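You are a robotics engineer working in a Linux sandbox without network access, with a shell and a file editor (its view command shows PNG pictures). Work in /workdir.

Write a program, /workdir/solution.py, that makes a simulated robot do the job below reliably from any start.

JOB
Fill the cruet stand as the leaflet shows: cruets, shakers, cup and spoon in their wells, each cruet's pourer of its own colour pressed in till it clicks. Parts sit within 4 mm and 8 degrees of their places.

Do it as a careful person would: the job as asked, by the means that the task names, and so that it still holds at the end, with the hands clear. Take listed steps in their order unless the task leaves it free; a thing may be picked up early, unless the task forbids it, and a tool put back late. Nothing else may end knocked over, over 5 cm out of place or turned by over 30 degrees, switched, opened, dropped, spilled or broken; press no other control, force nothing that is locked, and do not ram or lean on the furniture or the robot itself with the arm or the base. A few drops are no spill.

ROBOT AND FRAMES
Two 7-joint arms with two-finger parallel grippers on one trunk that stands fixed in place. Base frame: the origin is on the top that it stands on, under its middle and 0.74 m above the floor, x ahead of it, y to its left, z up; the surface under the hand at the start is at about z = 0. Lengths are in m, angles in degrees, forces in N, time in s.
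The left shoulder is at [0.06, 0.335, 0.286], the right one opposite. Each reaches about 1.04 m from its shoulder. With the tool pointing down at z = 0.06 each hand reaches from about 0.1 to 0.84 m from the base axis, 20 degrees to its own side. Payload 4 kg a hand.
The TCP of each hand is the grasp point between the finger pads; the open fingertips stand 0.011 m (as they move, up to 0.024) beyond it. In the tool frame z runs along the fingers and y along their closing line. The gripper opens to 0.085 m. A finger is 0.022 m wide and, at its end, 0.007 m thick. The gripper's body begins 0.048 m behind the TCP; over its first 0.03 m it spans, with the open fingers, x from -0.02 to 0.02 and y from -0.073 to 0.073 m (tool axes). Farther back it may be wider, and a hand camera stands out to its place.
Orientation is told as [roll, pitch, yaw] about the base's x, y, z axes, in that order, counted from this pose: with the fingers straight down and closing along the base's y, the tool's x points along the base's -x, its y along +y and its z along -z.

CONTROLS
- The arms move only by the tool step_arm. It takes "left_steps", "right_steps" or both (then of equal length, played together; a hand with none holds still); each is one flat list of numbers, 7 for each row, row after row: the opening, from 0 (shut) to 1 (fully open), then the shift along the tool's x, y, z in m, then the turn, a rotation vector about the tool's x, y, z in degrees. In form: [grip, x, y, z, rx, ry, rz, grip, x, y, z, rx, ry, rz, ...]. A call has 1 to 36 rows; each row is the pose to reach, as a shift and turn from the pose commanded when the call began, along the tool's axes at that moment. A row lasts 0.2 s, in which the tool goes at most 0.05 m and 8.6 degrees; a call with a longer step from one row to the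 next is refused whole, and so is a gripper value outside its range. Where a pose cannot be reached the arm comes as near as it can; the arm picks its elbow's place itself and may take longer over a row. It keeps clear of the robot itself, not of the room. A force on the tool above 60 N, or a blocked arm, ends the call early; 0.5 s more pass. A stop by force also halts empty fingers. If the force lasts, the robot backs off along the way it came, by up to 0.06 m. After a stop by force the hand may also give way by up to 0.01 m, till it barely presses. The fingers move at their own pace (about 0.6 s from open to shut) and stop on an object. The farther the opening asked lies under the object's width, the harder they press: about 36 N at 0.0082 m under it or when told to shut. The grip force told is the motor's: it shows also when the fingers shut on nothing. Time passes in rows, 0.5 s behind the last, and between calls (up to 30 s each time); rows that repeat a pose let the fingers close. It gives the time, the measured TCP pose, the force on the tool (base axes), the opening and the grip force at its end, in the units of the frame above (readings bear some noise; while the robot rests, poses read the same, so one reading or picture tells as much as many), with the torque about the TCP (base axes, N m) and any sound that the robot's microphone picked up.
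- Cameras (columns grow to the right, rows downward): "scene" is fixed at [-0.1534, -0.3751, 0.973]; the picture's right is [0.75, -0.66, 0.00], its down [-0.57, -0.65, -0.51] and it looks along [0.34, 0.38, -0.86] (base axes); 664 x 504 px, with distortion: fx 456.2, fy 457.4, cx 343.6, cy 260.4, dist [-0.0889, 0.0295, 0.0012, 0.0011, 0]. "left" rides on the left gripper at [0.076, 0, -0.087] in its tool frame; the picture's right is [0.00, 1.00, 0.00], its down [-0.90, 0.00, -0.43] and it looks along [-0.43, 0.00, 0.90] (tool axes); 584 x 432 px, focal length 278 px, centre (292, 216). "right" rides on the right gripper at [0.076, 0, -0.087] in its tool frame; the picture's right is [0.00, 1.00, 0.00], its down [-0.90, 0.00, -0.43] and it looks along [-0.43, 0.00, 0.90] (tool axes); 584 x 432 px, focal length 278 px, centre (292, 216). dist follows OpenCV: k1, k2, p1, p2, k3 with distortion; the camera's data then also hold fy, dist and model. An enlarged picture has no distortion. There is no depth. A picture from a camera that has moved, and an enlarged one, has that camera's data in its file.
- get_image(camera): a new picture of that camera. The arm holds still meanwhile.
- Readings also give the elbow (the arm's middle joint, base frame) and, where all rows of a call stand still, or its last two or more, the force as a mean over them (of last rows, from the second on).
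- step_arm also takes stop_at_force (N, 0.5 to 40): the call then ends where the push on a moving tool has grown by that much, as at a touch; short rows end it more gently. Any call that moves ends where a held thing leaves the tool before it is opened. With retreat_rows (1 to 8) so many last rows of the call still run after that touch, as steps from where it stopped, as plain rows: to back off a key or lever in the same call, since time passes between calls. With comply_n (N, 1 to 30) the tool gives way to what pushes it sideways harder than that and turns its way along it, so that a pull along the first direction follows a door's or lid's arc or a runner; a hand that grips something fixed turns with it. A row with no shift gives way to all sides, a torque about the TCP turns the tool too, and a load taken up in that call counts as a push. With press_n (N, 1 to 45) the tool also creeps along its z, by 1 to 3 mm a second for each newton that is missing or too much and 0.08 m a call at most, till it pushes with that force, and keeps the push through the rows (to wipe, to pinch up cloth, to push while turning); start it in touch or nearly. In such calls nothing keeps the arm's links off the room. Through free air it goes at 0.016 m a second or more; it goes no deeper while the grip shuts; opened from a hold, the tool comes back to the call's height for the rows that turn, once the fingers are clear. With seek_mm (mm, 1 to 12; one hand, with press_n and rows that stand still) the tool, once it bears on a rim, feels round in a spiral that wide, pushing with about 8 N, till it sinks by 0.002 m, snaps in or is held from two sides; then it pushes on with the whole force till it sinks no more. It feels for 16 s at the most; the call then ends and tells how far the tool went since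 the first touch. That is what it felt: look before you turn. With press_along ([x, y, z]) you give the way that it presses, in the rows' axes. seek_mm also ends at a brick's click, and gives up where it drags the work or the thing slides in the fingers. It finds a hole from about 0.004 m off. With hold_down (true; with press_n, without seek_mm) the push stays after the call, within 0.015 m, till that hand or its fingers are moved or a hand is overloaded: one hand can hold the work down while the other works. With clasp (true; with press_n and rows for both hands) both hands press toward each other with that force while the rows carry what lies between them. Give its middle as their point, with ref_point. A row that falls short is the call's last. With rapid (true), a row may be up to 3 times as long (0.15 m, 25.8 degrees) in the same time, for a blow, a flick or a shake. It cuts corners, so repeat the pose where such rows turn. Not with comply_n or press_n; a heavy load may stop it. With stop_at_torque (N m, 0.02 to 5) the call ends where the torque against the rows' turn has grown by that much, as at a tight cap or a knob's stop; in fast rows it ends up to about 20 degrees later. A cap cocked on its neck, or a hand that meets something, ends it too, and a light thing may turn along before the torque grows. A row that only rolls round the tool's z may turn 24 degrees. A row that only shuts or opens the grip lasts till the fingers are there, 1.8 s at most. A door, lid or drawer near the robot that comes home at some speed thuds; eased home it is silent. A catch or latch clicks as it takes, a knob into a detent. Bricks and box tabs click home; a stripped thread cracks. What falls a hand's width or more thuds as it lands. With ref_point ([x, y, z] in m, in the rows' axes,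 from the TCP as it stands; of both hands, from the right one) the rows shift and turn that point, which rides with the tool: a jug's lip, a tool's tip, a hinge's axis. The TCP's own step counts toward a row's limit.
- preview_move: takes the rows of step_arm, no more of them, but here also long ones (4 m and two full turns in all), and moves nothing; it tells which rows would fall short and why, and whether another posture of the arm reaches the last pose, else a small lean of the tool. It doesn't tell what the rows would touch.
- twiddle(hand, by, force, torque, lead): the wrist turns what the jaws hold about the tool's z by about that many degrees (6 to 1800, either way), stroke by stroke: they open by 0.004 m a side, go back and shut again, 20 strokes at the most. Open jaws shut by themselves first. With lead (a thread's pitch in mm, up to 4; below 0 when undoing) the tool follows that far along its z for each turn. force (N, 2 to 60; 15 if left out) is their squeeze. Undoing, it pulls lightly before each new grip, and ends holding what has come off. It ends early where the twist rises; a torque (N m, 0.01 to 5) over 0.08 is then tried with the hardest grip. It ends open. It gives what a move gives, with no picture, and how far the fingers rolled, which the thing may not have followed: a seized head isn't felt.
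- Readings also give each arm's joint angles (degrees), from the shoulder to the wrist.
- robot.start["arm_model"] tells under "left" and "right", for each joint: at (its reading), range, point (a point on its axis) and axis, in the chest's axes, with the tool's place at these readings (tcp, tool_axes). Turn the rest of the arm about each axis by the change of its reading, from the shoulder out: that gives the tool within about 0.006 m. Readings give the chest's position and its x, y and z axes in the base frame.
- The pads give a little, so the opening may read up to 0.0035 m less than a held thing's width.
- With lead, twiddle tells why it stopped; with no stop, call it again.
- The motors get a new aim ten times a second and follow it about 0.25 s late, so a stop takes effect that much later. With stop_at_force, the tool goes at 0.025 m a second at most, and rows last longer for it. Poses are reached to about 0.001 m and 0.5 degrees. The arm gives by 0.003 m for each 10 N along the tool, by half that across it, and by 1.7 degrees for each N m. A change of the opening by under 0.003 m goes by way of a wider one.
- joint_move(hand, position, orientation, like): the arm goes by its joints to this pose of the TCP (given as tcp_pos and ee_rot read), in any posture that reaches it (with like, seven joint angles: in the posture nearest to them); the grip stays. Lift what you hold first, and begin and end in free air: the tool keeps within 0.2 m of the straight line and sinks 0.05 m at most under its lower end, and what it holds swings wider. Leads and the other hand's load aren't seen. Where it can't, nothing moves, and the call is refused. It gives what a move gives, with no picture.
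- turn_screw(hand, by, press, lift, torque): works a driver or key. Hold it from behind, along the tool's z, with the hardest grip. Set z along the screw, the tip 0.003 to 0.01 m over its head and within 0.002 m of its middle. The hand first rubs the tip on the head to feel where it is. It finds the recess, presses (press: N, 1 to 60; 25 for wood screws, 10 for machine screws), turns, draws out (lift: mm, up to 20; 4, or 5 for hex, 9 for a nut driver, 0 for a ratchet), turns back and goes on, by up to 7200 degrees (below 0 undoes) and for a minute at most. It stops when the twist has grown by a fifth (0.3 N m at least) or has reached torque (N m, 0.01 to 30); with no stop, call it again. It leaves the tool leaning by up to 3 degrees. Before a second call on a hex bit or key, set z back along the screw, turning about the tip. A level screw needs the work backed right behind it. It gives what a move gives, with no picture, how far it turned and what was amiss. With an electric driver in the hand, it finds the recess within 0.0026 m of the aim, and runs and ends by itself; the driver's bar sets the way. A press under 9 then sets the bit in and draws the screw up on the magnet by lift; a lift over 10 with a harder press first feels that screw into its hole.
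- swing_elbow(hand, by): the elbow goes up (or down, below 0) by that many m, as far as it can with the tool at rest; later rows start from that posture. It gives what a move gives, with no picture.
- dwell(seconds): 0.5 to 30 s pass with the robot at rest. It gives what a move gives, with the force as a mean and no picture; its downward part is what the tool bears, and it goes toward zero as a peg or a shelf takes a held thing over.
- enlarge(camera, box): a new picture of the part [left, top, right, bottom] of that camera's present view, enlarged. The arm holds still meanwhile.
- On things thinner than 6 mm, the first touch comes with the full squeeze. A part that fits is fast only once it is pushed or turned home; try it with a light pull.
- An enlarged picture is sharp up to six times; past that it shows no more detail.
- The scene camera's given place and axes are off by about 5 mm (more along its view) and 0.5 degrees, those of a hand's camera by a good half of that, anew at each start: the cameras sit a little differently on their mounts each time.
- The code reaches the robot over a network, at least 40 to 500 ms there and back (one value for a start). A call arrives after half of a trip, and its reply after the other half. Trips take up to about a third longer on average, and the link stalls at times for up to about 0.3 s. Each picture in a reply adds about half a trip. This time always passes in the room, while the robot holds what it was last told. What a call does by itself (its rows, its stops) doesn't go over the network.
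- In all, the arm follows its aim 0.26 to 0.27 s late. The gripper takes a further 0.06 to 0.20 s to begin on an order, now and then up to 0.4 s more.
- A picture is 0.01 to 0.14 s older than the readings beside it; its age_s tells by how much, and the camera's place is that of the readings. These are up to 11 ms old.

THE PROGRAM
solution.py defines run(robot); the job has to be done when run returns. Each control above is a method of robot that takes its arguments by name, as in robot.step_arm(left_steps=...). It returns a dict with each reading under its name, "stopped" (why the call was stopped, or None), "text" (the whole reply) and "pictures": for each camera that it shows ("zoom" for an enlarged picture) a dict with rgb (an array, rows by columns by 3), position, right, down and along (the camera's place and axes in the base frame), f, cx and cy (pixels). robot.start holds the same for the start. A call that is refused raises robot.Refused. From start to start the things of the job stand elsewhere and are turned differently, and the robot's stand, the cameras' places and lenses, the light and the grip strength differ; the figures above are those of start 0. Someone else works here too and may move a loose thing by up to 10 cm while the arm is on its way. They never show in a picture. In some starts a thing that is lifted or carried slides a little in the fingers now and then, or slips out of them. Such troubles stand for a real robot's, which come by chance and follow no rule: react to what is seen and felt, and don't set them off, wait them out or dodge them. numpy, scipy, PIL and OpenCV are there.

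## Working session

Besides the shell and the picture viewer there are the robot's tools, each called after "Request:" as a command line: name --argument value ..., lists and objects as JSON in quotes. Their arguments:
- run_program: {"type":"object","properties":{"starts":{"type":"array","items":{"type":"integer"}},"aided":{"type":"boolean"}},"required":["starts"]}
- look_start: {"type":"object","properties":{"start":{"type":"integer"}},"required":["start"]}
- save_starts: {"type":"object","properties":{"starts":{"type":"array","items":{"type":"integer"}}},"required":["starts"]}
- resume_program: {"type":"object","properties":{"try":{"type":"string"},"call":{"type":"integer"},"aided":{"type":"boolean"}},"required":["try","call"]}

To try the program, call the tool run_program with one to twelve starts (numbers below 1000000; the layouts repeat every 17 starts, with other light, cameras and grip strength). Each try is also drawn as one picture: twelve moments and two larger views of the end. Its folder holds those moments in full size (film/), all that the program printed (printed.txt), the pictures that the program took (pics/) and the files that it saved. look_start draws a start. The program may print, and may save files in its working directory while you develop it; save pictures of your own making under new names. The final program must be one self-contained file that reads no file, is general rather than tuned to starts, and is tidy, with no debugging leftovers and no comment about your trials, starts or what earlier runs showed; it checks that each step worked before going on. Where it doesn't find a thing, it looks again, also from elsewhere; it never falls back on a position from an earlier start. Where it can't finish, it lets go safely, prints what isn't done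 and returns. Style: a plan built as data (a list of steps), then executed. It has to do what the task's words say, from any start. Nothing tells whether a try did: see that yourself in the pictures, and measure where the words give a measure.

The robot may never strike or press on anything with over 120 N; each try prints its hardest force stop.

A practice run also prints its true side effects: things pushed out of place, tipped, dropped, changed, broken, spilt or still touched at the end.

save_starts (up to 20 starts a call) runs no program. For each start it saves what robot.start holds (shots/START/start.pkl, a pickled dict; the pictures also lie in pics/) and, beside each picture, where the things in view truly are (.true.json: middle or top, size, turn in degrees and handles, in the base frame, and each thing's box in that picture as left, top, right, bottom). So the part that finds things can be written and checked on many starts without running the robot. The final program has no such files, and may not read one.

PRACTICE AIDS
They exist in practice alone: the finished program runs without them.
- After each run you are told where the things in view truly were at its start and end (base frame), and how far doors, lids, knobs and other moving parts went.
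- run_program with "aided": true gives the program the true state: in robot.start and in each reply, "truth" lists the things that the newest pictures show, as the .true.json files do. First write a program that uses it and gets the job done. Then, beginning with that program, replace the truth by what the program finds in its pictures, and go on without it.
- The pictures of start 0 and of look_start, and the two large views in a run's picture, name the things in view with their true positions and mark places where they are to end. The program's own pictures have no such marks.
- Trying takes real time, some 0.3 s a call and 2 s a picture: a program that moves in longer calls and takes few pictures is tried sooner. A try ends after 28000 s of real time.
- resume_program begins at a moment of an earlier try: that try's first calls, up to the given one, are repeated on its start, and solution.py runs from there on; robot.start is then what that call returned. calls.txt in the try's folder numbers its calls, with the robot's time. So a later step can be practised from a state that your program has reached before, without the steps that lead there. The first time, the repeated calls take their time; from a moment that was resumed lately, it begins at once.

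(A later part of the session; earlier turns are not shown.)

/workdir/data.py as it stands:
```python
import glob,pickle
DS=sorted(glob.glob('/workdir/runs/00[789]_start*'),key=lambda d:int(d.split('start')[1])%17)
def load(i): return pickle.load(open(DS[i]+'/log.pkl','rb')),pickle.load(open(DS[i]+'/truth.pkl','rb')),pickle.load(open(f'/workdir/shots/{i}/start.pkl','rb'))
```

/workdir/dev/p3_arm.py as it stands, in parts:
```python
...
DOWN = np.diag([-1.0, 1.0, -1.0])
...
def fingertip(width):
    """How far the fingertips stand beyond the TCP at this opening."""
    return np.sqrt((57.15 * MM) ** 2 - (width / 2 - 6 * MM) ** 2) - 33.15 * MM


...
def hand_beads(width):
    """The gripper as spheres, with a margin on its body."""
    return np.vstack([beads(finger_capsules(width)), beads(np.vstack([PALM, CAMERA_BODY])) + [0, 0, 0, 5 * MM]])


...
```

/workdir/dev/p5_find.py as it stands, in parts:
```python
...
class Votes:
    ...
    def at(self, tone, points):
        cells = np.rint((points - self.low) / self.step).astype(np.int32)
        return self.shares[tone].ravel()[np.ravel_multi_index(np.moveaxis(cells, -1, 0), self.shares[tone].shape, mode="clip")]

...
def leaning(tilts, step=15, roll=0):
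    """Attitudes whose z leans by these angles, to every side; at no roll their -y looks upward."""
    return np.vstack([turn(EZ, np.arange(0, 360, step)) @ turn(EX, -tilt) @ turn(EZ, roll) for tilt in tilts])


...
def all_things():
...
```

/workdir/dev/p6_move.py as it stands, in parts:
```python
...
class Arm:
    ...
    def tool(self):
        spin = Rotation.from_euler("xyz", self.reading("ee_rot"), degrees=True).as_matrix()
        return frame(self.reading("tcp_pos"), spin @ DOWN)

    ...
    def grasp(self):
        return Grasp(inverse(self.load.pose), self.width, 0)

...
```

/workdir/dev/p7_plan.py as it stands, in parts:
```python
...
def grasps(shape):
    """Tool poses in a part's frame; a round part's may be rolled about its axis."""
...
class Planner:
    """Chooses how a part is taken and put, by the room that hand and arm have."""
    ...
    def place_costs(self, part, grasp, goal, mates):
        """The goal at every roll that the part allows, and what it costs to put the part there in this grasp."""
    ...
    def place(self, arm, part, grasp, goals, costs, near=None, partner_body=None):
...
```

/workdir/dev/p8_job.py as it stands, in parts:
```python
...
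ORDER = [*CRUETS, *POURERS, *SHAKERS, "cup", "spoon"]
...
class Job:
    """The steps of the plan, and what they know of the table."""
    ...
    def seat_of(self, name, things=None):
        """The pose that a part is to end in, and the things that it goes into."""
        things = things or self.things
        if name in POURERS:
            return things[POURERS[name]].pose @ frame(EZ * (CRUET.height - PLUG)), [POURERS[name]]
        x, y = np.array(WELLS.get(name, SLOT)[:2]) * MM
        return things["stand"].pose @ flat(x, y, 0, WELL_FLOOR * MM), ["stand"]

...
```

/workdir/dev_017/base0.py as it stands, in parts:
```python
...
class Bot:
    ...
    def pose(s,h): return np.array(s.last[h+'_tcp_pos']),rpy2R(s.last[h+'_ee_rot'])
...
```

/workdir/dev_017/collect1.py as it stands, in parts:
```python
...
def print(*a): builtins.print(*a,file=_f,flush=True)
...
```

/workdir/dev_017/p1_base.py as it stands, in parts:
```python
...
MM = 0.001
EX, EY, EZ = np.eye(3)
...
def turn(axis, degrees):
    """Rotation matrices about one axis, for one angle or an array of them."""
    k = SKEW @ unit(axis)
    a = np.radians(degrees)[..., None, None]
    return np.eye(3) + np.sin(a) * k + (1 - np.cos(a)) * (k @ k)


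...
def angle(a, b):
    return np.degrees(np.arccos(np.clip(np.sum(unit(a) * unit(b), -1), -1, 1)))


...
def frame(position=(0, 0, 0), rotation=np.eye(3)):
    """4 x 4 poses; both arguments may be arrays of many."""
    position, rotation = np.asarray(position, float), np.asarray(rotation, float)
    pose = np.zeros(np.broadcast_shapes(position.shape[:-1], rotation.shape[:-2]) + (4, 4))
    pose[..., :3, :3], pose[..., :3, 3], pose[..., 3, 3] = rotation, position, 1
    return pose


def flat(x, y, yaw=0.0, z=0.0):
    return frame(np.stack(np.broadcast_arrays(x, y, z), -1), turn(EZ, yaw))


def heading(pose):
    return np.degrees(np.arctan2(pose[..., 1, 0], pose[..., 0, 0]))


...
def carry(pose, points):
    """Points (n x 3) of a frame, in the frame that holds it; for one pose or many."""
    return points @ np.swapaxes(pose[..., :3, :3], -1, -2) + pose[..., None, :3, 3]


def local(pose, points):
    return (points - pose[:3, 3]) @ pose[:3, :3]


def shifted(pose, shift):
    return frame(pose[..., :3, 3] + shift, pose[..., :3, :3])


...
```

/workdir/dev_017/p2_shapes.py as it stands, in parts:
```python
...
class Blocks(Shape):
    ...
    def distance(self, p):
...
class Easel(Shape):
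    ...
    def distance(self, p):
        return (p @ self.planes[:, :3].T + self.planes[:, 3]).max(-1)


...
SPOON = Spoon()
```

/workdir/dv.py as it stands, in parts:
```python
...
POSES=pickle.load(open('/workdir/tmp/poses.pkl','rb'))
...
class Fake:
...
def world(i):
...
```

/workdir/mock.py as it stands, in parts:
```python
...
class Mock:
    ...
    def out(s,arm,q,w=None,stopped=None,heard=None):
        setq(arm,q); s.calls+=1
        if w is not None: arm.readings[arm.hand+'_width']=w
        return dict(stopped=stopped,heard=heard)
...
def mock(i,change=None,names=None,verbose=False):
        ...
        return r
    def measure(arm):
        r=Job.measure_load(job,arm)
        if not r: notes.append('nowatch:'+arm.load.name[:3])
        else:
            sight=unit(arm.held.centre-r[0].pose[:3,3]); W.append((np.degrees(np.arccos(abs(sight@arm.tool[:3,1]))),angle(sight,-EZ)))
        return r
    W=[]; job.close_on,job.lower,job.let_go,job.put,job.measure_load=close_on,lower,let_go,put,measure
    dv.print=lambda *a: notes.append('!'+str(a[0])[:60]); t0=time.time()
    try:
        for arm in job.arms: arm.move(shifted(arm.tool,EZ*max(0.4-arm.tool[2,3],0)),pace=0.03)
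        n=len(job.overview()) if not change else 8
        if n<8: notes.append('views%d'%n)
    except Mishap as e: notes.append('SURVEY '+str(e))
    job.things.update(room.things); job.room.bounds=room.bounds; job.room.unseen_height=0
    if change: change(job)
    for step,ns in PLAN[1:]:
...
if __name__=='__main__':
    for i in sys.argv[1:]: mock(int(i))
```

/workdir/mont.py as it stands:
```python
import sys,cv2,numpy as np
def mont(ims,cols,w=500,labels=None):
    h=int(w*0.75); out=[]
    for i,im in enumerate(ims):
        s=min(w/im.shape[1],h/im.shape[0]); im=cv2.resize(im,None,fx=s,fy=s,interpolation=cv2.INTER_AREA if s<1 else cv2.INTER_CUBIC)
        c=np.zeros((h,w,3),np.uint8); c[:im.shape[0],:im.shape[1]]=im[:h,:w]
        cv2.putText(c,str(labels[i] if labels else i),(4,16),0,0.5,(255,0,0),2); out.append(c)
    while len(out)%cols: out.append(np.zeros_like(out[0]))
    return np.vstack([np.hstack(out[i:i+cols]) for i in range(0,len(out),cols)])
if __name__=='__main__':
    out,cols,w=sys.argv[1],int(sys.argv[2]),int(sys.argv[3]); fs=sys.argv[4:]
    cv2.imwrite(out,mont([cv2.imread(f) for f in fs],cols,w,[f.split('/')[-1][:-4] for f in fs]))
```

```bash
cd /workdir && cat dev/p5_find.py
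```

```text
# ---------------------------------------------------------------- finding things

TABLE = np.array([[0.0, -0.8], [0.76, 0.8]])
WIDE_SEARCH = np.array([16, 12, 8, 6, 4, 3]) * MM
NEAR_SEARCH = np.array([7, 5, 3.5, 2.5, 1.5]) * MM
FINE_SEARCH = np.array([2.5, 1.5, 1, 1]) * MM
FAINT, CLEAR = 0.14, 0.28
LABEL_ARC = 61


def by_worth(entries):
    return max(entries, key=lambda entry: entry[0])


def support(thing, views, others):
    """How well the pictures bear out the thing's edges and its tones, from 0 to 1."""
    edges, tones = np.zeros(2), np.zeros((len(thing.paint), 2))
    for view in views:
        _, pixels, normals, density = view.outline(thing, others)
        if len(pixels) < 5:
            continue
        middles = pixels[:, None] + normals[:, None] * (np.maximum(0.6 * MM * density, 0.8)[:, None] * [-1, 0, 1])[..., None]
        across, along = (norm(sample(view.features, middles + way[:, None]) - sample(view.features, middles - way[:, None]))
                         for way in (normals, normals[:, ::-1] * [1, -1]))
        edges += density.mean() * np.array([np.clip((across - along) / (across + 8), 0, 1).max(1).sum(), len(pixels)])
        for total, (tone, marks) in zip(tones, thing.paint):
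            places, outward = moved(thing.pose, marks).transpose(1, 0, 2)
            facing = np.maximum(np.sum(outward * unit(view.pose[:3, 3] - places), 1) - 0.25, 0) ** 2
            facing *= density.mean() * view.sees(places + 0.5 * MM * outward, [thing, *others])
            total += [facing @ view.lens.palette[tone][view.cell_at(places)], facing.sum()]
    shares = 0.2 + 0.8 * tones[:, 0] / (tones[:, 1] + 20)
    return edges[0] / (edges[1] + 5000) * np.exp(np.average(np.log(shares), weights=(tones[:, 1] + 1) ** 0.6))


class Votes:
    """For a lattice of points: in what share of the pictures each shows a tone."""

    def __init__(self, views, tones, region, heights, step, covered=()):
        self.low, self.step = np.append(region[0], heights[0]), step
        size = tuple(int(n) for n in (region[1] - region[0]) / step + 1)
        totals = np.zeros((len(heights), size[1], size[0], len(tones) + 1), np.float32)
        for view in views:
            free = view.open.copy()
            for thing in covered:
                view.paint_over(free, thing.skin)
            layers = np.dstack([view.tone(tone) * free for tone in tones] + [free]).astype(np.float32)
            layers = cv2.GaussianBlur(layers, (0, 0), 0.3 * step * view.f / max(view.pose[2, 3], 0.15))
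            camera = np.array([[view.f, 0, view.middle[0]], [0, view.f, view.middle[1]], [0, 0, 1]]) @ view.pose[:3, :3].T
            for total, z in zip(totals, heights):
                plane = camera @ np.column_stack([EX * step, EY * step, np.append(region[0], z) - view.pose[:3, 3]])
                total += cv2.warpPerspective(layers, plane, size, flags=cv2.INTER_LINEAR | cv2.WARP_INVERSE_MAP)
        self.shares = {tone: (totals[..., i] / (totals[..., -1] + 0.4)).T.copy() for i, tone in enumerate(tones)}

    def at(self, tone, points):
        cells = np.rint((points - self.low) / self.step).astype(np.int32)
        return self.shares[tone].ravel()[np.ravel_multi_index(np.moveaxis(cells, -1, 0), self.shares[tone].shape, mode="clip")]

    def peaks(self, tone, count):
        """The places of the clearest small blots."""
        shares = self.shares[tone]
        blots = (ndimage.gaussian_filter(shares, (2.5, 2.5, 1.5)) - ndimage.gaussian_filter(shares, (7, 7, 0))).max(2)
        x, y = np.nonzero((blots == ndimage.maximum_filter(blots, 7)) & (blots > max(0.04, 0.25 * blots.max())))
        return self.low[:2] + self.step * np.column_stack([x, y])[np.argsort(-blots[x, y])[:count]]

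    def best(self, marks, halo, poses):
        """Of these poses, the one that puts the marks on their tones and the halo off the first, with its worth."""
        poses = poses.reshape(-1, 4, 4)
        worth = sum(self.at(tone, carry(poses, points)).sum(1) for tone, points in marks)
        worth = worth / sum(len(points) for _, points in marks) - self.at(marks[0][0], carry(poses, halo)).mean(1)
        return worth.max(), poses[worth.argmax()]


def find_furniture(thing, views, others):
    """A large thing that stands flat on the table at its likeliest place, after its support."""
    tone, places = thing.paint[0][0], thing.paint[0][1][:, 0]
    low, high = places.min(0) / MM - 28, places.max(0) / MM + 28
    halo = rectangle(low[0], high[0], low[1], high[1], low[2] + 28, 30)[:, 0]
    faces_robot = thing.shape is LEAFLET
    if faces_robot:
        halo = halo[halo[:, 1] < places[:, 1].min()]
    votes = Votes(views, [tone], TABLE, np.arange(places[:, 2].min(), places[:, 2].max() + 8 * MM, 8 * MM), 8 * MM, others)
    spots = grid(np.arange(0.13, 0.7, 0.02), np.arange(-0.5, 0.5, 0.02),
                 np.arange(-120, -59, 10) if faces_robot else np.arange(0, 180, 15))
    nudges = flat(*grid(*[np.arange(-5, 6) * 4 * MM] * 2, np.arange(-12, 13, 2)).T)
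    found = []
    for _ in range(2):
        pose = votes.best([(tone, places)], halo, flat(*spots.T))[1]
        spots = spots[norm(spots[:, :2] - pose[:2, 3]) > 0.2]
        pose = votes.best([(tone, places)], halo, pose @ nudges)[1]
        for yaw in [0] if faces_robot else [0, 90, 180, 270]:
            guess = fit(thing.at(pose @ flat(0, 0, yaw)), views, leeway(15, 0, 0, 5), WIDE_SEARCH, others)
            found.append((support(guess, views, others), guess))
    return by_worth(found)


def calibrated(stand, views):
    """The stand, whichever way round it is, fitted together with the lenses, which are left adjusted."""
    lenses, trials = list(dict.fromkeys(view.lens for view in views)), []
    given = [(lens.mount, lens.stretch) for lens in lenses]
    for yaw, aside in itertools.product((0, 180), (0, -12 * MM, 12 * MM)):
        guess = fit(stand.at(stand.pose @ flat(0, aside, yaw)), views, leeway(15, 0, 0, 5), WIDE_SEARCH[1:])
        for lens in lenses * 2:
            guess = fit(guess, [view for view in views if view.lens is lens], leeway(10, 0, 0, 3),
                        np.array([12, 8, 5, 3, 2, 1, 1]) * MM, lens=lens)
        trials.append((support(guess, views, []), guess, [(lens.mount, lens.stretch) for lens in lenses]))
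        for lens, setting in zip(lenses, given):
            lens.mount, lens.stretch = setting
    _, stand, settings = by_worth(trials)
    for lens, setting in zip(lenses, settings):
        lens.mount, lens.stretch = setting
    return stand


def table_ends(views):
    """The y of the wall on the right and of the table's left end: the two long edges that run ahead."""
    ys = np.arange(-0.95, 0.95, 0.003)
    points = grid(np.arange(0.1, 0.62, 0.01), ys, [0]).reshape(-1, len(ys), 3)
    total, count = 0, 0.5
    for view in views:
        seen, features = (sample(image, view.project(points)) for image in (view.open, view.features))
        seen = seen[:, 4:] * seen[:, :-4]
        total, count = total + seen * norm(features[:, 4:] - features[:, :-4]), count + seen
    strength, ys = np.percentile(total / count, 30, axis=0), ys[2:-2]
    return ys[np.argmax(strength * (ys < -0.35))], ys[np.argmax(strength * (ys > 0.35))]


def clearance(points, things, most=0.09):
    """Distance from points to the table and to the things on it."""
    gaps = np.minimum(points[..., 2], most)
    low, high = points.reshape(-1, 3).min(0, initial=9) - most, points.reshape(-1, 3).max(0, initial=-9) + most
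    for thing in things:
        if (thing.low < high).all() and (thing.high > low).all():
            near = ((points > thing.low - most) & (points < thing.high + most)).all(-1)
            gaps[near] = np.minimum(gaps[near], thing.distance(points[near]))
    return gaps


def ground(places, things):
    """The height of the table's or the furniture's top at these places."""
    furniture = [thing for thing in things if isinstance(thing.shape, Blocks)]
    column = (places * [1, 1, 0])[..., None, :] + EZ * np.arange(1, STAND_TOP, 2)[:, None] * MM
    return np.sum(clearance(column, furniture, MM) < 0, -1) * 2 * MM


def unrest(thing, others):
    """How far the thing is sunk into others, or could still drop or tip."""
    gaps = clearance(thing.skin, others, 0.04)
    behind = np.maximum(ring(8) @ (thing.centre - thing.skin).T, 0)
    return max(-gaps.min(), (gaps + 0.3 * behind).min(1).max())


def merit(thing, views, others):
    odds = 0.9 if thing.shape is SPOON and thing.pose[2, 1] > 0.5 else 1
    return odds * support(thing, views, others) / (1 + (max(unrest(thing, others) - 2.5 * MM, 0) / (10 * MM)) ** 2)


def showing(views, thing, count=5):
    """The nearest of the views that show the thing."""
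    views = [view for view in views if view.sees(thing.skin).mean() > 0.5]
    return sorted(views, key=lambda view: norm(view.pose[:3, 3] - thing.centre) / view.f)[:count]


def settle(thing, views, others, reaches=NEAR_SEARCH):
    """A loose thing fitted to the pictures, upright on what is under it if it stands, after its merit."""
    free = fit(thing, views, leeway(6, 5, 10, 10), reaches, others)
    best = merit(free, views, others), free
    if thing.shape is not SPOON and angle(free.pose[:3, 2], EZ) < 25:
        standing = thing.at(flat(*free.centre[:2], heading(free.pose), ground(free.centre, others)))
        standing = fit(standing, views, leeway(6, 0, 0, 0), reaches, others)
        if (worth := merit(standing, views, others)) > 0.92 * best[0]:
            return worth, standing
    return best


def polish(thing, views, others):
    """The best of settling a thing either way round, also from a little along its axis."""
    found = []
    for reverse in (False, True):
        if reverse and thing.shape is SPOON:
            thing = thing.at(thing.pose @ frame(0 * EX, turn(EZ, 180)))
        elif reverse:
            thing = thing.spun(turn(np.cross(thing.pose[:3, 2], EZ) + 1e-3 * EX, 180))
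        for slide in (0, -8 * MM, 8 * MM):
            found.append(settle(thing.at(shifted(thing.pose, slide * thing.pose[:3, 2])), views, others))
    return by_worth(found)


def leaning(tilts, step=15, roll=0):
    """Attitudes whose z leans by these angles, to every side; at no roll their -y looks upward."""
    return np.vstack([turn(EZ, np.arange(0, 360, step)) @ turn(EX, -tilt) @ turn(EZ, roll) for tilt in tilts])


def attitudes(shape):
    """Groups of attitudes that a loose thing may rest in."""
    if shape is SPOON:
        return [leaning((64, 73, 82), 7.5), leaning((91, 102), 7.5), leaning((80, 92), 7.5, 180)]
    groups = [np.eye(3)[None], leaning((83, 90, 97)), leaning((20,), 30), leaning((45, 65), 20)]
    return groups + [turn(EX, 180)[None]] * (shape is not POURER)


def find_part(part, views, others, region):
    """A loose part at its likeliest place, after its merit."""
    shape, tones = part.shape, [tone for tone, _ in part.paint]
    votes = Votes(views, tones, region, np.arange(2, 126, 4) * MM, 4 * MM,
                  [thing for thing in others if not isinstance(thing.shape, Blocks)])
    marks = [(tone, patches[:, 0] - 0.08 * shape.reach * patches[:, 1] * (shape is not SPOON)) for tone, patches in part.paint]
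    anchor = SPOON.seat[:3, 3] if shape is SPOON else marks[0][1].mean(0)
    halo = shape.centre + np.random.default_rng(0).uniform(-1, 1, (6000, 3)) * (shape.reach + 9 * MM)
    halo = halo[np.argsort(np.abs(shape.distance(halo) - 9 * MM))[:40]]
    guesses = []
    for peak in votes.peaks(tones[0], 12):
        corner = np.append(peak - 0.16, 0)
        relief = ground(corner + grid(*[np.arange(54) * 6 * MM] * 2, [0]), others).reshape(54, 54)
        relief = ndimage.minimum_filter(relief, 3)

        def resting(spot, step, spins):
            poses = frame(np.append(spot, 0) + grid(*[np.arange(-2, 3) * step] * 2, [0])[:, None], spins) @ frame(-anchor)
            skin = carry(poses, shape.skin[::2])
            x, y = np.moveaxis(np.clip(np.rint((skin - corner)[..., :2] / (6 * MM)).astype(int), 0, 53), -1, 0)
            return shifted(poses, EZ * (relief[x, y] - skin[..., 2]).max(-1)[..., None])

        for spins in attitudes(shape):
            worth, pose = votes.best(marks, halo, resting(peak, shape.reach / 5, spins))
            guesses.append(votes.best(marks, halo, resting(carry(pose, anchor[None])[0, :2], 3.5 * MM, spins)))
    guesses.sort(key=lambda guess: -guess[0])
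    guesses = [part.at(pose) for worth, pose in guesses[:14] if worth > 0.4 * guesses[0][0]]
    if not guesses:
        return 0.0, part
    part = by_worth(settle(guess, showing(views, guess), others) for guess in guesses)[1]
    views = showing(views, part)
    best = polish(part, views, others)
    if best[0] < CLEAR:
        pivot = np.vstack([points for _, points in marks]).mean(0)
        for spin in leaning((20, 50, 88), 30):
            guess = part.at(frame(carry(part.pose, pivot[None])[0], spin) @ frame(-pivot))
            guess = part.at(shifted(guess.pose, EZ * (ground(guess.centre, others) - guess.skin[:, 2].min())))
            best = by_worth([best, settle(guess, views, others, WIDE_SEARCH[1:])])
        best = polish(best[1], views, others)
    return best


def find_parts(parts, views, others, region):
    """Several loose parts; where two claim one place, the one that fits it better gets it."""
    found = [(*find_part(part, views, others, region), len(others)) for part in parts]
    others, accepted = list(others), []
    while found:
        found.sort(key=lambda entry: entry[0])
        worth, part, known = found.pop()
        rivals = others[known:]
        if rivals and worth > 0 and (worth < CLEAR or clearance((part.skin + part.centre) / 2, rivals).min() < 0):
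            found.append((*find_part(part, views, others, region), len(others)))
        elif worth > FAINT:
            accepted.append(part)
            others.append(part)
    return accepted


def in_fingers(held, tool, pads, views, others):
    """A held part fitted to the pictures, after its support; it may have slid or pivoted between the pads."""

    def fitted(guess, reaches):
        shifts = np.vstack([tool[:3, :3], np.zeros((3, 3))]) * [4 * MM, 0.5 * MM, 4 * MM]
        turns = np.vstack([np.cross(tool[:3, :3].T, guess.centre - pads).T, tool[:3, :3]]) * np.radians([0.7, 3, 0.7])
        guess = fit(guess, views, np.hstack([shifts, turns]), reaches, others)
        return support(guess, views, others), guess

    def slid(pivot, shift):
        return held.at(frame(pads + shift, turn(tool[:3, 1], pivot)) @ shifted(held.pose, -pads))

    best = by_worth(fitted(slid(0, -EZ * drop * MM), NEAR_SEARCH[2:]) for drop in (0, 5, 10))
    rival = by_worth(fitted(slid(0, tool[:3, :3] @ shift * MM), NEAR_SEARCH[1:]) for shift in grid((-8, 0, 8), [0], (0, 8, 16)))
    if max(best[0], rival[0]) < CLEAR + 0.1:
        rival = by_worth([rival] + [fitted(slid(side * pivot, -EZ * drop * MM), NEAR_SEARCH)
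                                    for pivot in (8, 18, 30, 45, 60, 80) for side in (-1, 1) for drop in (0, 9)])
    return rival if rival[0] > 1.15 * best[0] else best


def labelled(cruet, views, others):
    """The cruet turned about its axis so that its label lies towards its -y, and how plainly the label shows."""
    out, heights = ring(360), np.array([41, 51, 58, 65, 75])
    points = carry(cruet.pose, ((22.3 * out[:, None] + EZ * heights[:, None]) * MM).reshape(-1, 3))
    paler, changes, weights, squareness = np.zeros((4, 360))
    for view in views:
        sight = view.pose[:3, 3] - points[2::5]
        square = np.clip(np.sum(out @ cruet.pose[:3, :3].T * unit(sight), 1) / 0.2 - 1.3, 0, 1.5)
        square *= view.sees(points, [cruet, *others]).reshape(360, 5).all(1)
        weight = square ** 2 * view.f / norm(sight)
        blue = sample(view.rgb, view.project(points))[:, 2].reshape(360, 5) + 8
        paper, glass = blue[:, 1:4].max(1), blue[:, ::4].mean(1)
        paler += weight * np.clip(np.log(paper / glass) / 0.3 - 1, -1, 1)
        changes += weight * np.gradient(paper - glass)
        weights, squareness = weights + weight, np.maximum(squareness, square)
    trust = np.minimum(squareness, 1) / (weights + 1)
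    evidence = paler * trust
    window = ndimage.gaussian_filter1d(ndimage.uniform_filter1d(evidence, 2 * LABEL_ARC + 1, mode="wrap"), 1.5, mode="wrap")
    window += 0.01 * ndimage.gaussian_filter1d(evidence, 40, mode="wrap")
    changes = ndimage.gaussian_filter1d(changes * trust, 2.5, mode="wrap")
    ends = np.roll(changes, LABEL_ARC) - np.roll(changes, -LABEL_ARC)
    middle = np.argmax(ends + 20 * window * (np.abs(wrap(np.arange(360) - window.argmax())) < 14))
    bare = max(-evidence[(middle + side * (LABEL_ARC + np.arange(4, 12))) % 360].mean() for side in (-1, 1))
    return cruet.at(cruet.pose @ flat(0, 0, middle + 90.0)), min(1.5 * window[middle], bare)


CRUETS = {"oil cruet": "green", "balsamic cruet": "purple", "lemon cruet": "yellow", "syrup cruet": "orange"}


def all_things():
    wood = patch(grid(np.linspace(-122, 122, 9), [-64, -38, -14, 22, 42, 64], [STAND_TOP]), EZ)
    bamboo = patch(grid(*[np.linspace(-112, 112, 6)] * 2, [12]), EZ)
    furniture = [Thing("stand", STAND, [("walnut", wood)]), Thing("drying board", DRYING_BOARD, [("bamboo", bamboo)]),
                 Thing("bamboo board", BOARD, [("bamboo", bamboo)]), Thing("leaflet", LEAFLET, [("white", LEAFLET.face)])]
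    parts = [Thing(name, CRUET, [(tone, CRUET.band(10, 25, 40, 76, 86, 96, 110))]) for name, tone in CRUETS.items()]
    parts += [Thing(tone + " pourer", POURER, [(tone, POURER.band(17, 22, 27, 29)), ("black", POURER.band(7))])
              for tone in CRUETS.values()]
    parts += [Thing(name, SHAKER, [("steel", np.vstack([disc(68, 14), SHAKER.band(60)])), (tone, SHAKER.band(5, 20, 34, 51))])
              for name, tone in (("salt shaker", "white"), ("pepper shaker", "black"))]
    parts += [Thing("cup", CUP, [("steel", np.vstack([disc(56, 27), disc(56, 18), CUP.band(28)]))]),
              Thing("spoon", SPOON, [("steel", SPOON.face)])]
    return furniture, parts
```

```bash
cd /workdir && cat > tmp/prof.py <<'E'
import sys,faulthandler,signal,cProfile,pstats
sys.path.insert(0,'/workdir')
import mock
def h(*a): raise KeyboardInterrupt
signal.signal(signal.SIGALRM,h); signal.alarm(60)
p=cProfile.Profile()
try:
    p.runcall(mock.mock,int(sys.argv[1]))
except BaseException as e:
    import traceback; print(''.join(traceback.format_exc().splitlines(True)[-40:])[-2500:])
pstats.Stats(p).sort_stats('cumtime').print_stats(18)
E
export OMP_NUM_THREADS=1; timeout 100 python tmp/prof.py 7 2>&1 | cut -c1-150 | grep -v '^\s*[\^~]' | tail -50
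```

```text
    p.runcall(mock.mock,int(sys.argv[1]))
    return func(*args, **kw)
  File "/workdir/mock.py", line 54, in mock
    if names is None or step=='seat': getattr(job,step)([n for n in ns if names is None or n in names])
  File "/workdir/dev/p8_job.py", line 460, in seat
    waits = self.attempt(self.bring, name, tries == 0 and len(queue) > 0) is False
  File "/workdir/dev/p8_job.py", line 504, in attempt
    return action(*arguments)
  File "/workdir/dev/p8_job.py", line 401, in bring
    views, (goal, mates) = self.look(name), self.seat_of(name)
  File "/workdir/dev/p8_job.py", line 208, in look
    self.search([name], self.overview())
  File "/workdir/dev/p8_job.py", line 129, in search
    found = find_parts([self.parts[name] for name in names], views, self.room.without(), self.room.around(0 * EX, 1.0))
  File "/workdir/dev/p5_find.py", line 246, in find_parts
    found = [(*find_part(part, views, others, region), len(others)) for part in parts]
  File "/workdir/dev/p5_find.py", line 206, in find_part
    votes = Votes(views, tones, region, np.arange(2, 126, 4) * MM, 4 * MM,
                  [thing for thing in others if not isinstance(thing.shape, Blocks)])
  File "/workdir/dev/p5_find.py", line 45, in __init__
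    free = view.open.copy()
AttributeError: 'MView' object has no attribute 'open'

         23535260 function calls (23535223 primitive calls) in 38.153 seconds

   Ordered by: cumulative time
   List reduced from 503 to 18 due to restriction <18>

   ncalls  tottime  percall  cumtime  percall filename:lineno(function)
        1    0.001    0.001   38.155   38.155 /workdir/mock.py:26(mock)
       16    0.000    0.000   34.883    2.180 /workdir/dev/p8_job.py:502(attempt)
        5    0.000    0.000   34.670    6.934 /workdir/dev/p8_job.py:455(seat)
       15    0.001    0.000   33.783    2.252 /workdir/dev/p8_job.py:399(bring)
       19    0.003    0.000   23.275    1.225 /workdir/dev/p7_plan.py:162(way)
       77    0.031    0.000   23.043    0.299 /workdir/dev/p7_plan.py:118(transfer)
    21967    3.004    0.000   15.661    0.001 /workdir/dev/p5_find.py:129(clearance)
    19947    0.165    0.000   12.138    0.001 /workdir/dev/p6_move.py:37(gaps)
    14241    0.148    0.000   11.728    0.001 /workdir/dev/p6_move.py:44(hand_gaps)
     1915    0.067    0.000   11.188    0.006 /workdir/dev/p7_plan.py:79(place_costs)
     3307    0.178    0.000    9.654    0.003 /workdir/dev/p7_plan.py:55(hand_costs)
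       42    0.002    0.000    9.571    0.228 /workdir/dev/p8_job.py:95(view_from)
       16    0.000    0.000    8.450    0.528 /workdir/mock.py:34(put)
       16    0.001    0.000    8.449    0.528 /workdir/dev/p8_job.py:336(put)
    83233    0.087    0.000    8.276    0.000 /workdir/dev/p4_vision.py:21(distance)
     1184    0.009    0.000    7.098    0.006 /workdir/dev/p7_plan.py:92(cheapest)
     2868    0.006    0.000    7.077    0.002 {built-in method builtins.min}
     2122    0.007    0.000    7.071    0.003 /workdir/dev/p7_plan.py:95(<genexpr>)
```

```bash
cd /workdir && python - <<'E'
s=open('mock.py').read()
s=s.replace("dv.print=lambda *a: notes.append('!'+str(a[0])[:60]); t0=time.time()","dv.print=lambda *a: (notes.append('!'+str(a[0])[:60]), verbose and print(int(R.clock),*a,notes[-4:])); t0=time.time()")
s=s.replace("    for i in sys.argv[1:]: mock(int(i))","    for i in sys.argv[1:]:\n        if i!='-v': mock(int(i),verbose='-v' in sys.argv)")
open('mock.py','w').write(s)
E
export OMP_NUM_THREADS=1; (timeout 100 python mock.py -v 7 2>&1 | grep -v '^ ' | cut -c1-250 | head -20) & (timeout 100 python mock.py -v 1 2>&1 | grep -v '^ '| cut -c1-250 | head -20); wait
```

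```text
/workdir/dev/p8_job.py:343: UserWarning: Gimbal lock detected. Setting third angle to zero since it is not possible to uniquely determine all angles.
/workdir/mock.py:18: UserWarning: Gimbal lock detected. Setting third angle to zero since it is not possible to uniquely determine all angles.
/workdir/mock.py:25: UserWarning: Gimbal lock detected. Setting third angle to zero since it is not possible to uniquely determine all angles.
1063 no room to put the spoon ['bal>rest:l90/44', '!no room to put the spoon']
Traceback (most recent call last):
AttributeError: 'MView' object has no attribute 'open'
```

```bash
cd /workdir && cat dev/p2_shapes.py | sed -n 1,190p
```

```text
# ---------------------------------------------------------------- shapes (given in mm)
# An outline is an array (n, 3, 3): for each point its place, its tangent and its outward side.
# A patch is an array (n, 2, 3): points of a surface and their normals.

def ring(count):
    return turn(EZ, np.arange(count) * 360 / count) @ EX


def circle(x, y, z, radius, side=1):
    out = ring(int(np.clip(1.6 * radius, 8, 40)))
    return np.stack([(out * radius + [x, y, z]) * MM, np.cross(EZ, out), side * out], 1)


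def line(a, b, out, spacing=8):
    a, b = np.array(a, float), np.array(b, float)
    count = max(2, round(norm(b - a) / spacing))
    places = a + (b - a) * ((np.arange(count) + 0.5) / count)[:, None]
    return np.stack(np.broadcast_arrays(places * MM, unit(b - a), np.array(out, float)), 1)


def rectangle(x0, x1, y0, y1, z, spacing=8):
    return np.vstack([line((x0, y0, z), (x1, y0, z), -EY, spacing), line((x0, y1, z), (x1, y1, z), EY, spacing),
                      line((x0, y0, z), (x0, y1, z), -EX, spacing), line((x1, y0, z), (x1, y1, z), EX, spacing)])


def patch(places, normals):
    return np.stack(np.broadcast_arrays(np.asarray(places) * MM, np.asarray(normals, float)), 1)


def disc(z, radius):
    return patch(np.vstack([ring(3) * radius * 0.3, ring(9) * radius * 0.8]) + EZ * z, EZ)


def moved(pose, marks):
    """An outline or a patch of a frame, in the frame that holds it."""
    marks = marks @ pose[:3, :3].T
    marks[:, 0] += pose[:3, 3]
    return marks


def beyond(*gaps):
    """Signed distance to a box or cylinder, from the gaps along its own axes."""
    outside = np.sqrt(sum(np.maximum(g, 0) ** 2 for g in gaps))
    return outside + np.minimum(np.maximum.reduce(gaps), 0)


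class Shape:
    """A solid, known by its signed distance, points on its skin, and its edges."""

    def __init__(self, skin, edges):
        self.skin, self.edges = skin, edges
        self.centre = (skin.min(0) + skin.max(0)) / 2
        self.reach = norm(skin - self.centre).max()

    def contains(self, p):
        return self.distance(p) < -0.3 * MM

    def outline(self, eye):
        return self.edges


class Blocks(Shape):
    """Boxes (x0, x1, y0, y1, z0, z1) with upright holes (x, y, radius, floor) in the last one's top."""

    def __init__(self, boxes, holes=(), edges=()):
        top = boxes[-1][5]
        spans = np.reshape(boxes, (-1, 3, 2)) * MM
        self.middles, self.halves = spans.mean(2), (spans[..., 1] - spans[..., 0]) / 2
        self.holes = np.reshape(holes, (-1, 4)) * MM
        super().__init__(np.vstack([grid(*span) for span in spans]), np.vstack(
            [rectangle(*box[:4], box[5]) for box in boxes] + [circle(x, y, top, r, -1) for x, y, r, _ in holes]
            + list(edges)))

    def distance(self, p):
        gap = np.minimum.reduce([beyond(*np.moveaxis(np.abs(p - m) - h, -1, 0))
                                 for m, h in zip(self.middles, self.halves)])
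        inside = gap < 0
        if inside.any() and len(self.holes):
            p = p[inside][:, None]
            room = np.minimum(self.holes[:, 2] - norm(p[..., :2] - self.holes[:, :2]), p[..., 2] - self.holes[:, 3])
            gap[inside] = np.maximum(gap[inside], room.max(1))
        return gap


class Easel(Shape):
    """A sheet that leans back on a prop; its face is towards -y."""

    def __init__(self, half_width, half_depth, ridge, height):
        feet = [(x, y, 0) for x in (-half_width, half_width) for y in (-half_depth, half_depth)]
        tops = [(x, ridge, height) for x in (-half_width, half_width)]
        super().__init__(np.array(feet + tops) * MM, np.vstack(
            [line(feet[0], feet[2], -EY), line(feet[0], tops[0], -EX), line(feet[2], tops[1], EX)]))
        self.planes = ConvexHull(self.skin).equations
        self.face = patch([np.add((x, -half_depth, 0), np.array([0, ridge + half_depth, height]) * up)
                           for x in np.linspace(15 - half_width, half_width - 15, 14) for up in (0.03, 0.2, 0.4)],
                          unit([0, -height, ridge + half_depth]))

    def distance(self, p):
        return (p @ self.planes[:, :3].T + self.planes[:, 3]).max(-1)


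class Round(Shape):
    """A turned shape: a profile of (height, radius) and its sharp rims (height, radius, side)."""

    def __init__(self, profile, rims):
        self.z, self.r = np.transpose(profile) * MM
        self.height = self.z[-1] - self.z[0]
        self.levels = np.arange(self.z[0] + MM, self.z[-1], self.height / 26)
        heights = np.union1d(self.z, self.levels[2::5])
        skin = ring(12) * self.radius(heights)[:, None, None] + EZ * heights[:, None, None]
        super().__init__(skin.reshape(-1, 3), np.vstack([circle(0, 0, *rim) for rim in rims]))

    def radius(self, z):
        return np.interp(z, self.z, self.r, left=0, right=0)

    def slope(self, z):
        return (np.interp(z + 0.3 * MM, self.z, self.r) - np.interp(z - 0.3 * MM, self.z, self.r)) / (0.6 * MM)

    def band(self, *heights):
        """The patch all round at these heights."""
        return np.vstack([patch(ring(8) * self.radius(z * MM) / MM + EZ * z, unit(ring(8) - EZ * self.slope(z * MM)))
                          for z in heights])

    def distance(self, p):
        rho, z = np.hypot(p[..., 0], p[..., 1]), p[..., 2]
        return np.minimum.reduce([
            beyond(rho - np.interp(z, [z0, z1], [r0, r1]), np.maximum(z0 - z, z - z1))
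            for z0, z1, r0, r1 in zip(self.z, self.z[1:], self.r, self.r[1:]) if z1 - z0 > MM])

    def contains(self, p):
        return np.hypot(p[..., 0], p[..., 1]) < self.radius(p[..., 2]) - 0.15 * MM

    def outline(self, eye):
        z = self.levels[::int(np.clip(0.9 / (norm(unit(eye)[:2]) + 1e-6), 1, 6))]
        r, slope = self.radius(z), self.slope(z)
        cosine = (r + slope * (eye[2] - z)) / (norm(eye[:2]) + 1e-9)
        z, r, slope, cosine = (np.tile(v[np.abs(cosine) < 0.97], 2) for v in (z, r, slope, cosine))
        a = np.arctan2(eye[1], eye[0]) + np.arccos(cosine) * np.repeat([1, -1], len(z) // 2)
        out = np.stack([np.cos(a), np.sin(a), 0 * a], 1)
        places = out * r[:, None] + EZ * z[:, None]
        normals = unit(out - EZ * slope[:, None])
        return np.vstack([np.stack([places, unit(np.cross(normals, eye - places)), normals], 1), self.edges])


class Spoon(Shape):
    """The handle runs along z from its tip; the bowl opens towards -y."""

    def __init__(self):
        self.bowl = Round([(-16.5, 8), (-13, 14), (-7, 19.5), (0, 22.5)], [(0, 22.5, 1)])
        self.seat = frame(np.array([0, -1.5, 110.5]) * MM, turn(EX, 90))
        self.handle = Blocks([(-7, 7, -1, 1, 0, 88)])
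        spine = [(0, 0, z) for z in range(6, 88, 8)]
        self.face = np.vstack([patch(spine, -EY), patch(spine[::2], EY), moved(self.seat, disc(0, 21)),
                               moved(self.seat, self.bowl.band(-15))])
        super().__init__(
            np.vstack([grid([-7, 7], [-1, 1], np.linspace(0, 88, 9)) * MM, carry(self.seat, self.bowl.skin[::2])]),
            np.vstack([line((-7, -1, 3), (-7, -1, 87), -EX, 3.5), line((7, -1, 3), (7, -1, 87), EX, 3.5),
                       line((-5, -1, 0), (5, -1, 0), -EZ, 2)]))

    def distance(self, p):
        return np.minimum(self.handle.distance(p), self.bowl.distance(local(self.seat, p)))

    def contains(self, p):
        return (self.handle.distance(p) < -0.8 * MM) | self.bowl.contains(local(self.seat, p))

    def outline(self, eye):
        return np.vstack([self.edges, moved(self.seat, self.bowl.outline(local(self.seat, eye)))])


STAND_TOP, WELL_FLOOR = 38, 14
WELLS = {"oil cruet": (-100.5, 42, 23), "balsamic cruet": (-33.5, 42, 23), "lemon cruet": (33.5, 42, 23),
         "syrup cruet": (100.5, 42, 23), "salt shaker": (36, -30, 18.5), "pepper shaker": (100, -30, 18.5),
         "cup": (-94, -36, 26.6)}
SLOT = (-26, -30)
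STAND = Blocks([(-135, 135, -75, 75, 0, STAND_TOP)], [(*well, WELL_FLOOR) for well in WELLS.values()],
               [rectangle(SLOT[0] - 8, SLOT[0] + 8, SLOT[1] - 2, SLOT[1] + 2, STAND_TOP, 4)])
BOARD = Blocks([(-125, 125, -125, 125, 0, 12)])
DRYING_BOARD = Blocks([(-125, 125, -125, 125, 0, 12), (45, 105, 10, 50, 12, 36), (-112, 112, -100, -58, 12, 36)],
                      [(x, -79, 8.7, 12) for x in (-81.5, -27.2, 27.2, 81.5)])
LEAFLET = Easel(210, 96.5, 35, 265)
CRUET = Round([(0, 19), (3, 22), (79, 22), (88, 20.3), (98, 15.7), (104, 13.1), (118, 13.1)],
              [(118, 13.0, 1), (118, 8.6, -1), (0, 19, 1), (3, 22, 1)])
POURER = Round([(0, 5.3), (3, 7.7), (13.99, 7.7), (14, 13.5), (26, 13.1), (28, 11), (30, 4.8), (58, 3)],
               [(14, 13.5, 1), (26, 13.1, 1), (58, 3, 1), (0, 5.3, 1)])
SHAKER = Round([(0, 15.3), (2, 17.4), (65, 17.5), (67.5, 14), (69, 7)], [(2, 17.4, 1), (55, 17.5, 1), (65, 17.5, 1)])
CUP = Round([(0, 21.3), (2, 23.4), (56, 28.8)], [(56, 28.6, 1), (1, 22.6, 1)])
SPOON = Spoon()
```

```bash
cd /workdir && cat > tmp/m1.py <<'E'
import sys,warnings; warnings.simplefilter('ignore')
sys.path.insert(0,'/workdir')
import mock,dv
from dv import *
def filled(job):
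    for n in ORDER[:-1]:
        job.things[n]=job.parts[n].at(job.seat_of(n)[0]); job.seated.add(n)
w0=Planner.way
def way(s,part,*a):
    t=time.time(); r=w0(s,part,*a)
    if r: print('way %.1fs'%(time.time()-t),r.arm.hand,'c%.1f'%r.cost,'grasp',r.grasp.tool[:3,3]*1e3,'slant %.0f'%angle(r.grasp.tool[:3,2],-EZ),r.grasp.width,None if r.rest is None else r.rest[:3,3], 'tilt',angle(part.pose[:3,2],EZ),part.centre)
    return r
Planner.way=way
for i in sys.argv[1:]:
    try: mock.mock(int(i),filled,['spoon'],True)
    except Exception as e: print(i,'EXC',e)
E
export OMP_NUM_THREADS=1; timeout 200 python -u tmp/m1.py 7 0 2 3 2>&1 | cut -c1-220
```

```text
way 8.8s right c22.0 grasp [  0.   -16.9   78.53] slant 75 0.014 [ 0.35 -0.36  0.01] tilt 81.6172883752025 [ 0.33 -0.37  0.02]
47 no room to put the spoon ['!no room to put the spoon']
   LIMIT right [-24.  34.  -9. 141. -22.   4. -85.]
7 EXC 'MView' object has no attribute 'open'
way 1.9s right c18.2 grasp [  0.   -13.57 110.5 ] slant 90 0.045 [ 0.46 -0.23  0.01] tilt 91.6418991423428 [ 0.29 -0.12  0.02]
0 sim102 cpu9 watch 43/43  spo:r90/45
way 0.6s left c17.1 grasp [  0.   -15.65 119.53] slant 60 0.045 None tilt 87.73225682826065 [ 0.24 -0.25  0.01]
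2 sim121 cpu2 watch 53/53  spo:l60/45
way 5.4s right c50.6 grasp [  0.   -21.49  74.  ] slant 90 0.014 [ 0.44 -0.27  0.01] tilt 88.72977099014723 [ 0.41 -0.17  0.01]
way 8.4s right c42.1 grasp [  0.   -21.49  74.  ] slant 90 0.014 [ 0.44 -0.27  0.01] tilt 82.19999999991107 [ 0.38 -0.24  0.01]
way 7.8s right c41.2 grasp [  0.   -21.49  74.  ] slant 90 0.014 [ 0.44 -0.27  0.01] tilt 82.19999999991016 [ 0.38 -0.24  0.01]
way 7.8s right c41.2 grasp [  0.   -21.49  74.  ] slant 90 0.014 [ 0.44 -0.27  0.01] tilt 82.19999999991022 [ 0.38 -0.24  0.01]
way 8.0s right c41.2 grasp [  0.   -21.49  74.  ] slant 90 0.014 [ 0.44 -0.27  0.01] tilt 82.19999999991025 [ 0.38 -0.24  0.01]
way 7.7s right c41.2 grasp [  0.   -21.49  74.  ] slant 90 0.014 [ 0.44 -0.27  0.01] tilt 82.19999999991022 [ 0.38 -0.24  0.01]
way 6.6s right c41.2 grasp [  0.   -21.49  74.  ] slant 90 0.014 [ 0.44 -0.27  0.01] tilt 82.19999999991016 [ 0.38 -0.24  0.01]
3 sim468 cpu57 watch 35/35 FAIL spo>rest:r90/14
```

```bash
cd /workdir && cat > tmp/m2.py <<'E'
import sys,warnings; warnings.simplefilter('ignore')
sys.path.insert(0,'/workdir')
from dv import *
import mock
for i in map(int,sys.argv[1:]):
    room,arms,parts=world(i); job=Job(Fake(arms[0].robot.start)); job.things.update(room.things); job.room.bounds=room.bounds; job.room.unseen_height=0
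    for n in ORDER[:-1]: job.things[n]=job.parts[n].at(job.seat_of(n)[0])
    sp=job.things['spoon']; goal,mates=job.seat_of('spoon'); pl=job.planner; out=[]
    G=list(grasps(SPOON))
    for k in range(0,len(G)-6,2):
        r=[]
        for g in G[k:k+2]:
            goals,c=pl.place_costs(sp,g,goal,mates)
            r+=[(p.cost if (p:=pl.place(a,sp,g,goals,c)) else 99) if np.isfinite(c[0]) else 999 for a in job.arms]
        g=G[k]; out.append('%3.0f'%min(r) if min(r)<99 else '  a' if min(r)==99 else '  h')
    if i==0: print('   '+' '*22,' '.join('%3.0f'%angle(G[k].tool[:3,2],-EZ) for k in range(0,len(G)-6,2))); print('   '+' '*22,' '.join('%3.0f'%(carry(G[k].tool,EZ[None]*fingertip(G[k].width))[0,2]*1e3) for k in range(0,len(G)-6,2)))
    st=job.things['stand']; print('%2d'%i,'%5.2f %5.2f yaw %5.0f '%(*st.centre[:2],heading(st.pose)),' '.join(out))
E
python tmp/m2.py $(seq 0 16)
```

```text
                           45  52  60  75  90  45  60  37 110 130  75  90  90  45  60  90  60  90
                           68  68  69  72  74  65  66  60  75  76  44  45  74 105 106 110 109 110
 0  0.32  0.07 yaw   -93    3   3   4   6   9   3   4   2   h   h   9   h   9   3   4   8   4   7
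 1  0.28 -0.10 yaw     2    a   a   a   a   h   a   a   a   h   h   h   h   h   a   a   a   a  10
 2  0.34  0.13 yaw  -179    4   4   5   5   8   4   5   3   h   h   5   h   8   3   4   6   4   7
 3  0.23  0.01 yaw   -86    h   h   h   h   h   h   h   a   h   h   h   h   h   a   h   h   h   h
 4  0.32  0.06 yaw   -90    3   4   5  10   a   3   6   2   h   h  11   h   a   3   5   a   5   a
 5  0.26  0.02 yaw  -180    a   a   a   a  10   a   a   3   h   h   a   h   9   a   a   a   a   a
 6  0.35  0.04 yaw   -16    3   3   5   a   h   3   4   2   h   h   h   h   h   3   5   a   5   a
 7  0.31 -0.05 yaw   -90    a   a   a   h   h   a   a   2   h   h   h   h   h   3   a   h   a   h
 8  0.19 -0.13 yaw   171    3   3   4   a  11   3   4   3   h   h   9   h  11   3   5   9   5   9
 9  0.24  0.02 yaw   -91    a   a   h   h   h   a   h   a   h   h   h   h   h   a   h   h   h   h
10  0.21  0.08 yaw  -172    a   a   a   a   a   a   a   5   h   h   a   h   a   a   a   a   a   a
11  0.29 -0.06 yaw   -90    a   a   a   h   h   a   h   2   h   h   h   h   h   a   a   h   a   h
12  0.32 -0.04 yaw   -90    a   a   a   h   h   3   a   2   h   h   h   h   h   3   a   h   a   h
13  0.29 -0.03 yaw   -94    a   a   h   h   h   a   h   2   h   h   h   h   h   a   a   h   a   h
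14  0.24  0.11 yaw   -87    3   4   5   5   9   3   5   2   h   h   7   h   9   3   5   6   5   6
15  0.24  0.16 yaw    74    2   2   a   a   a   2   a   2   h   h   a   h   a   2   3   a   3   a
16  0.31 -0.01 yaw   -20    4   a   a   a   a   3   a   3   h   h   a   h   a   3   a   a   a   a
```

```bash
cd /workdir && cat > tmp/m3.py <<'E'
import sys,warnings; warnings.simplefilter('ignore')
sys.path.insert(0,'/workdir')
from dv import *
sp=all_things()[1][-1]
print('rest tilts',[round(float(angle(POSES[i]['spoon'][:3,2],EZ)),1) for i in range(17)],[round(float(POSES[i]['spoon'][2,1]),1) for i in range(17)])
g=sp.at(frame(0*EX,leaning((82.2,),360)[0])); g=g.at(shifted(g.pose,-EZ*g.skin[:,2].min()))
for h,w,bite,s in [(69,14,1,45),(65,14,1,37),(65,14,0,37),(60,14,0,30),(60,14,-1,30),(57,14,-1,30),(54,14,-2,24),(52,14,-4,24),(48,14,-6,20),(45,14,4,110),(45,14,1,110),(45,14,-3,130),(45,14,4,90),(74,14,6.5,90),(74,14,3,110),(110.5,45,8,30),(110.5,45,8,15)]:
    tool=frame(EZ*h*MM,turn(EZ,-90)@turn(EY,s)@DOWN)@frame(EZ*(bite*MM-fingertip(w*MM))); r=[]
    for flip in (0,180):
        t=tool@flat(0,0,flip); B=hand_beads(w*MM+0.004); P=carry(t,B[:,:3])
        r+=[(SPOON.bowl.distance(local(SPOON.seat,P))-B[:,3]).min()*1e3,(carry(g.pose,P)[:,2]-B[:,3]).min()*1e3]
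    print(h,w,bite,s,'bowl/table gaps',np.array(r))
E
python tmp/m3.py
```

```text
rest tilts [91.6, 75.0, 87.7, 88.7, 81.2, 82.1, 76.2, 81.6, 63.3, 80.2, 78.8, 80.4, 105.3, 84.0, 88.5, 81.7, 80.7] [-1.0, -1.0, -1.0, -1.0, -1.0, -1.0, -0.9, -1.0, -0.9, -1.0, -1.0, -1.0, -1.0, -1.0, -1.0, -1.0, -1.0]
69 14 1 45 bowl/table gaps [3.09 3.67 3.09 3.67]
65 14 1 37 bowl/table gaps [3.04 2.09 3.04 2.09]
65 14 0 37 bowl/table gaps [3.18 2.8  3.18 2.8 ]
60 14 0 30 bowl/table gaps [ 3.09 -7.71  3.09  1.19]
60 14 -1 30 bowl/table gaps [ 3.41 -7.1   3.41  1.81]
57 14 -1 30 bowl/table gaps [ 4.01 -7.51  4.01  1.4 ]
54 14 -2 24 bowl/table gaps [ -0.4  -22.71  -0.4    0.69]
52 14 -4 24 bowl/table gaps [  0.41 -21.93   0.41   1.47]
48 14 -6 20 bowl/table gaps [ -2.37 -31.92  -2.37   1.16]
45 14 4 110 bowl/table gaps [33.01 -0.96 33.01 -0.96]
45 14 1 110 bowl/table gaps [34.14  1.7  34.14  1.7 ]
45 14 -3 130 bowl/table gaps [39.31  1.75 39.31  1.75]
45 14 4 90 bowl/table gaps [33.08  1.59 33.08  1.59]
74 14 6.5 90 bowl/table gaps [5.28 3.05 5.28 3.05]
74 14 3 110 bowl/table gaps [5.68 3.86 5.68 3.86]
110.5 45 8 30 bowl/table gaps [ 2.23 -7.25  2.23  3.5 ]
110.5 45 8 15 bowl/table gaps [  2.48 -42.84   2.48  -5.9 ]
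```

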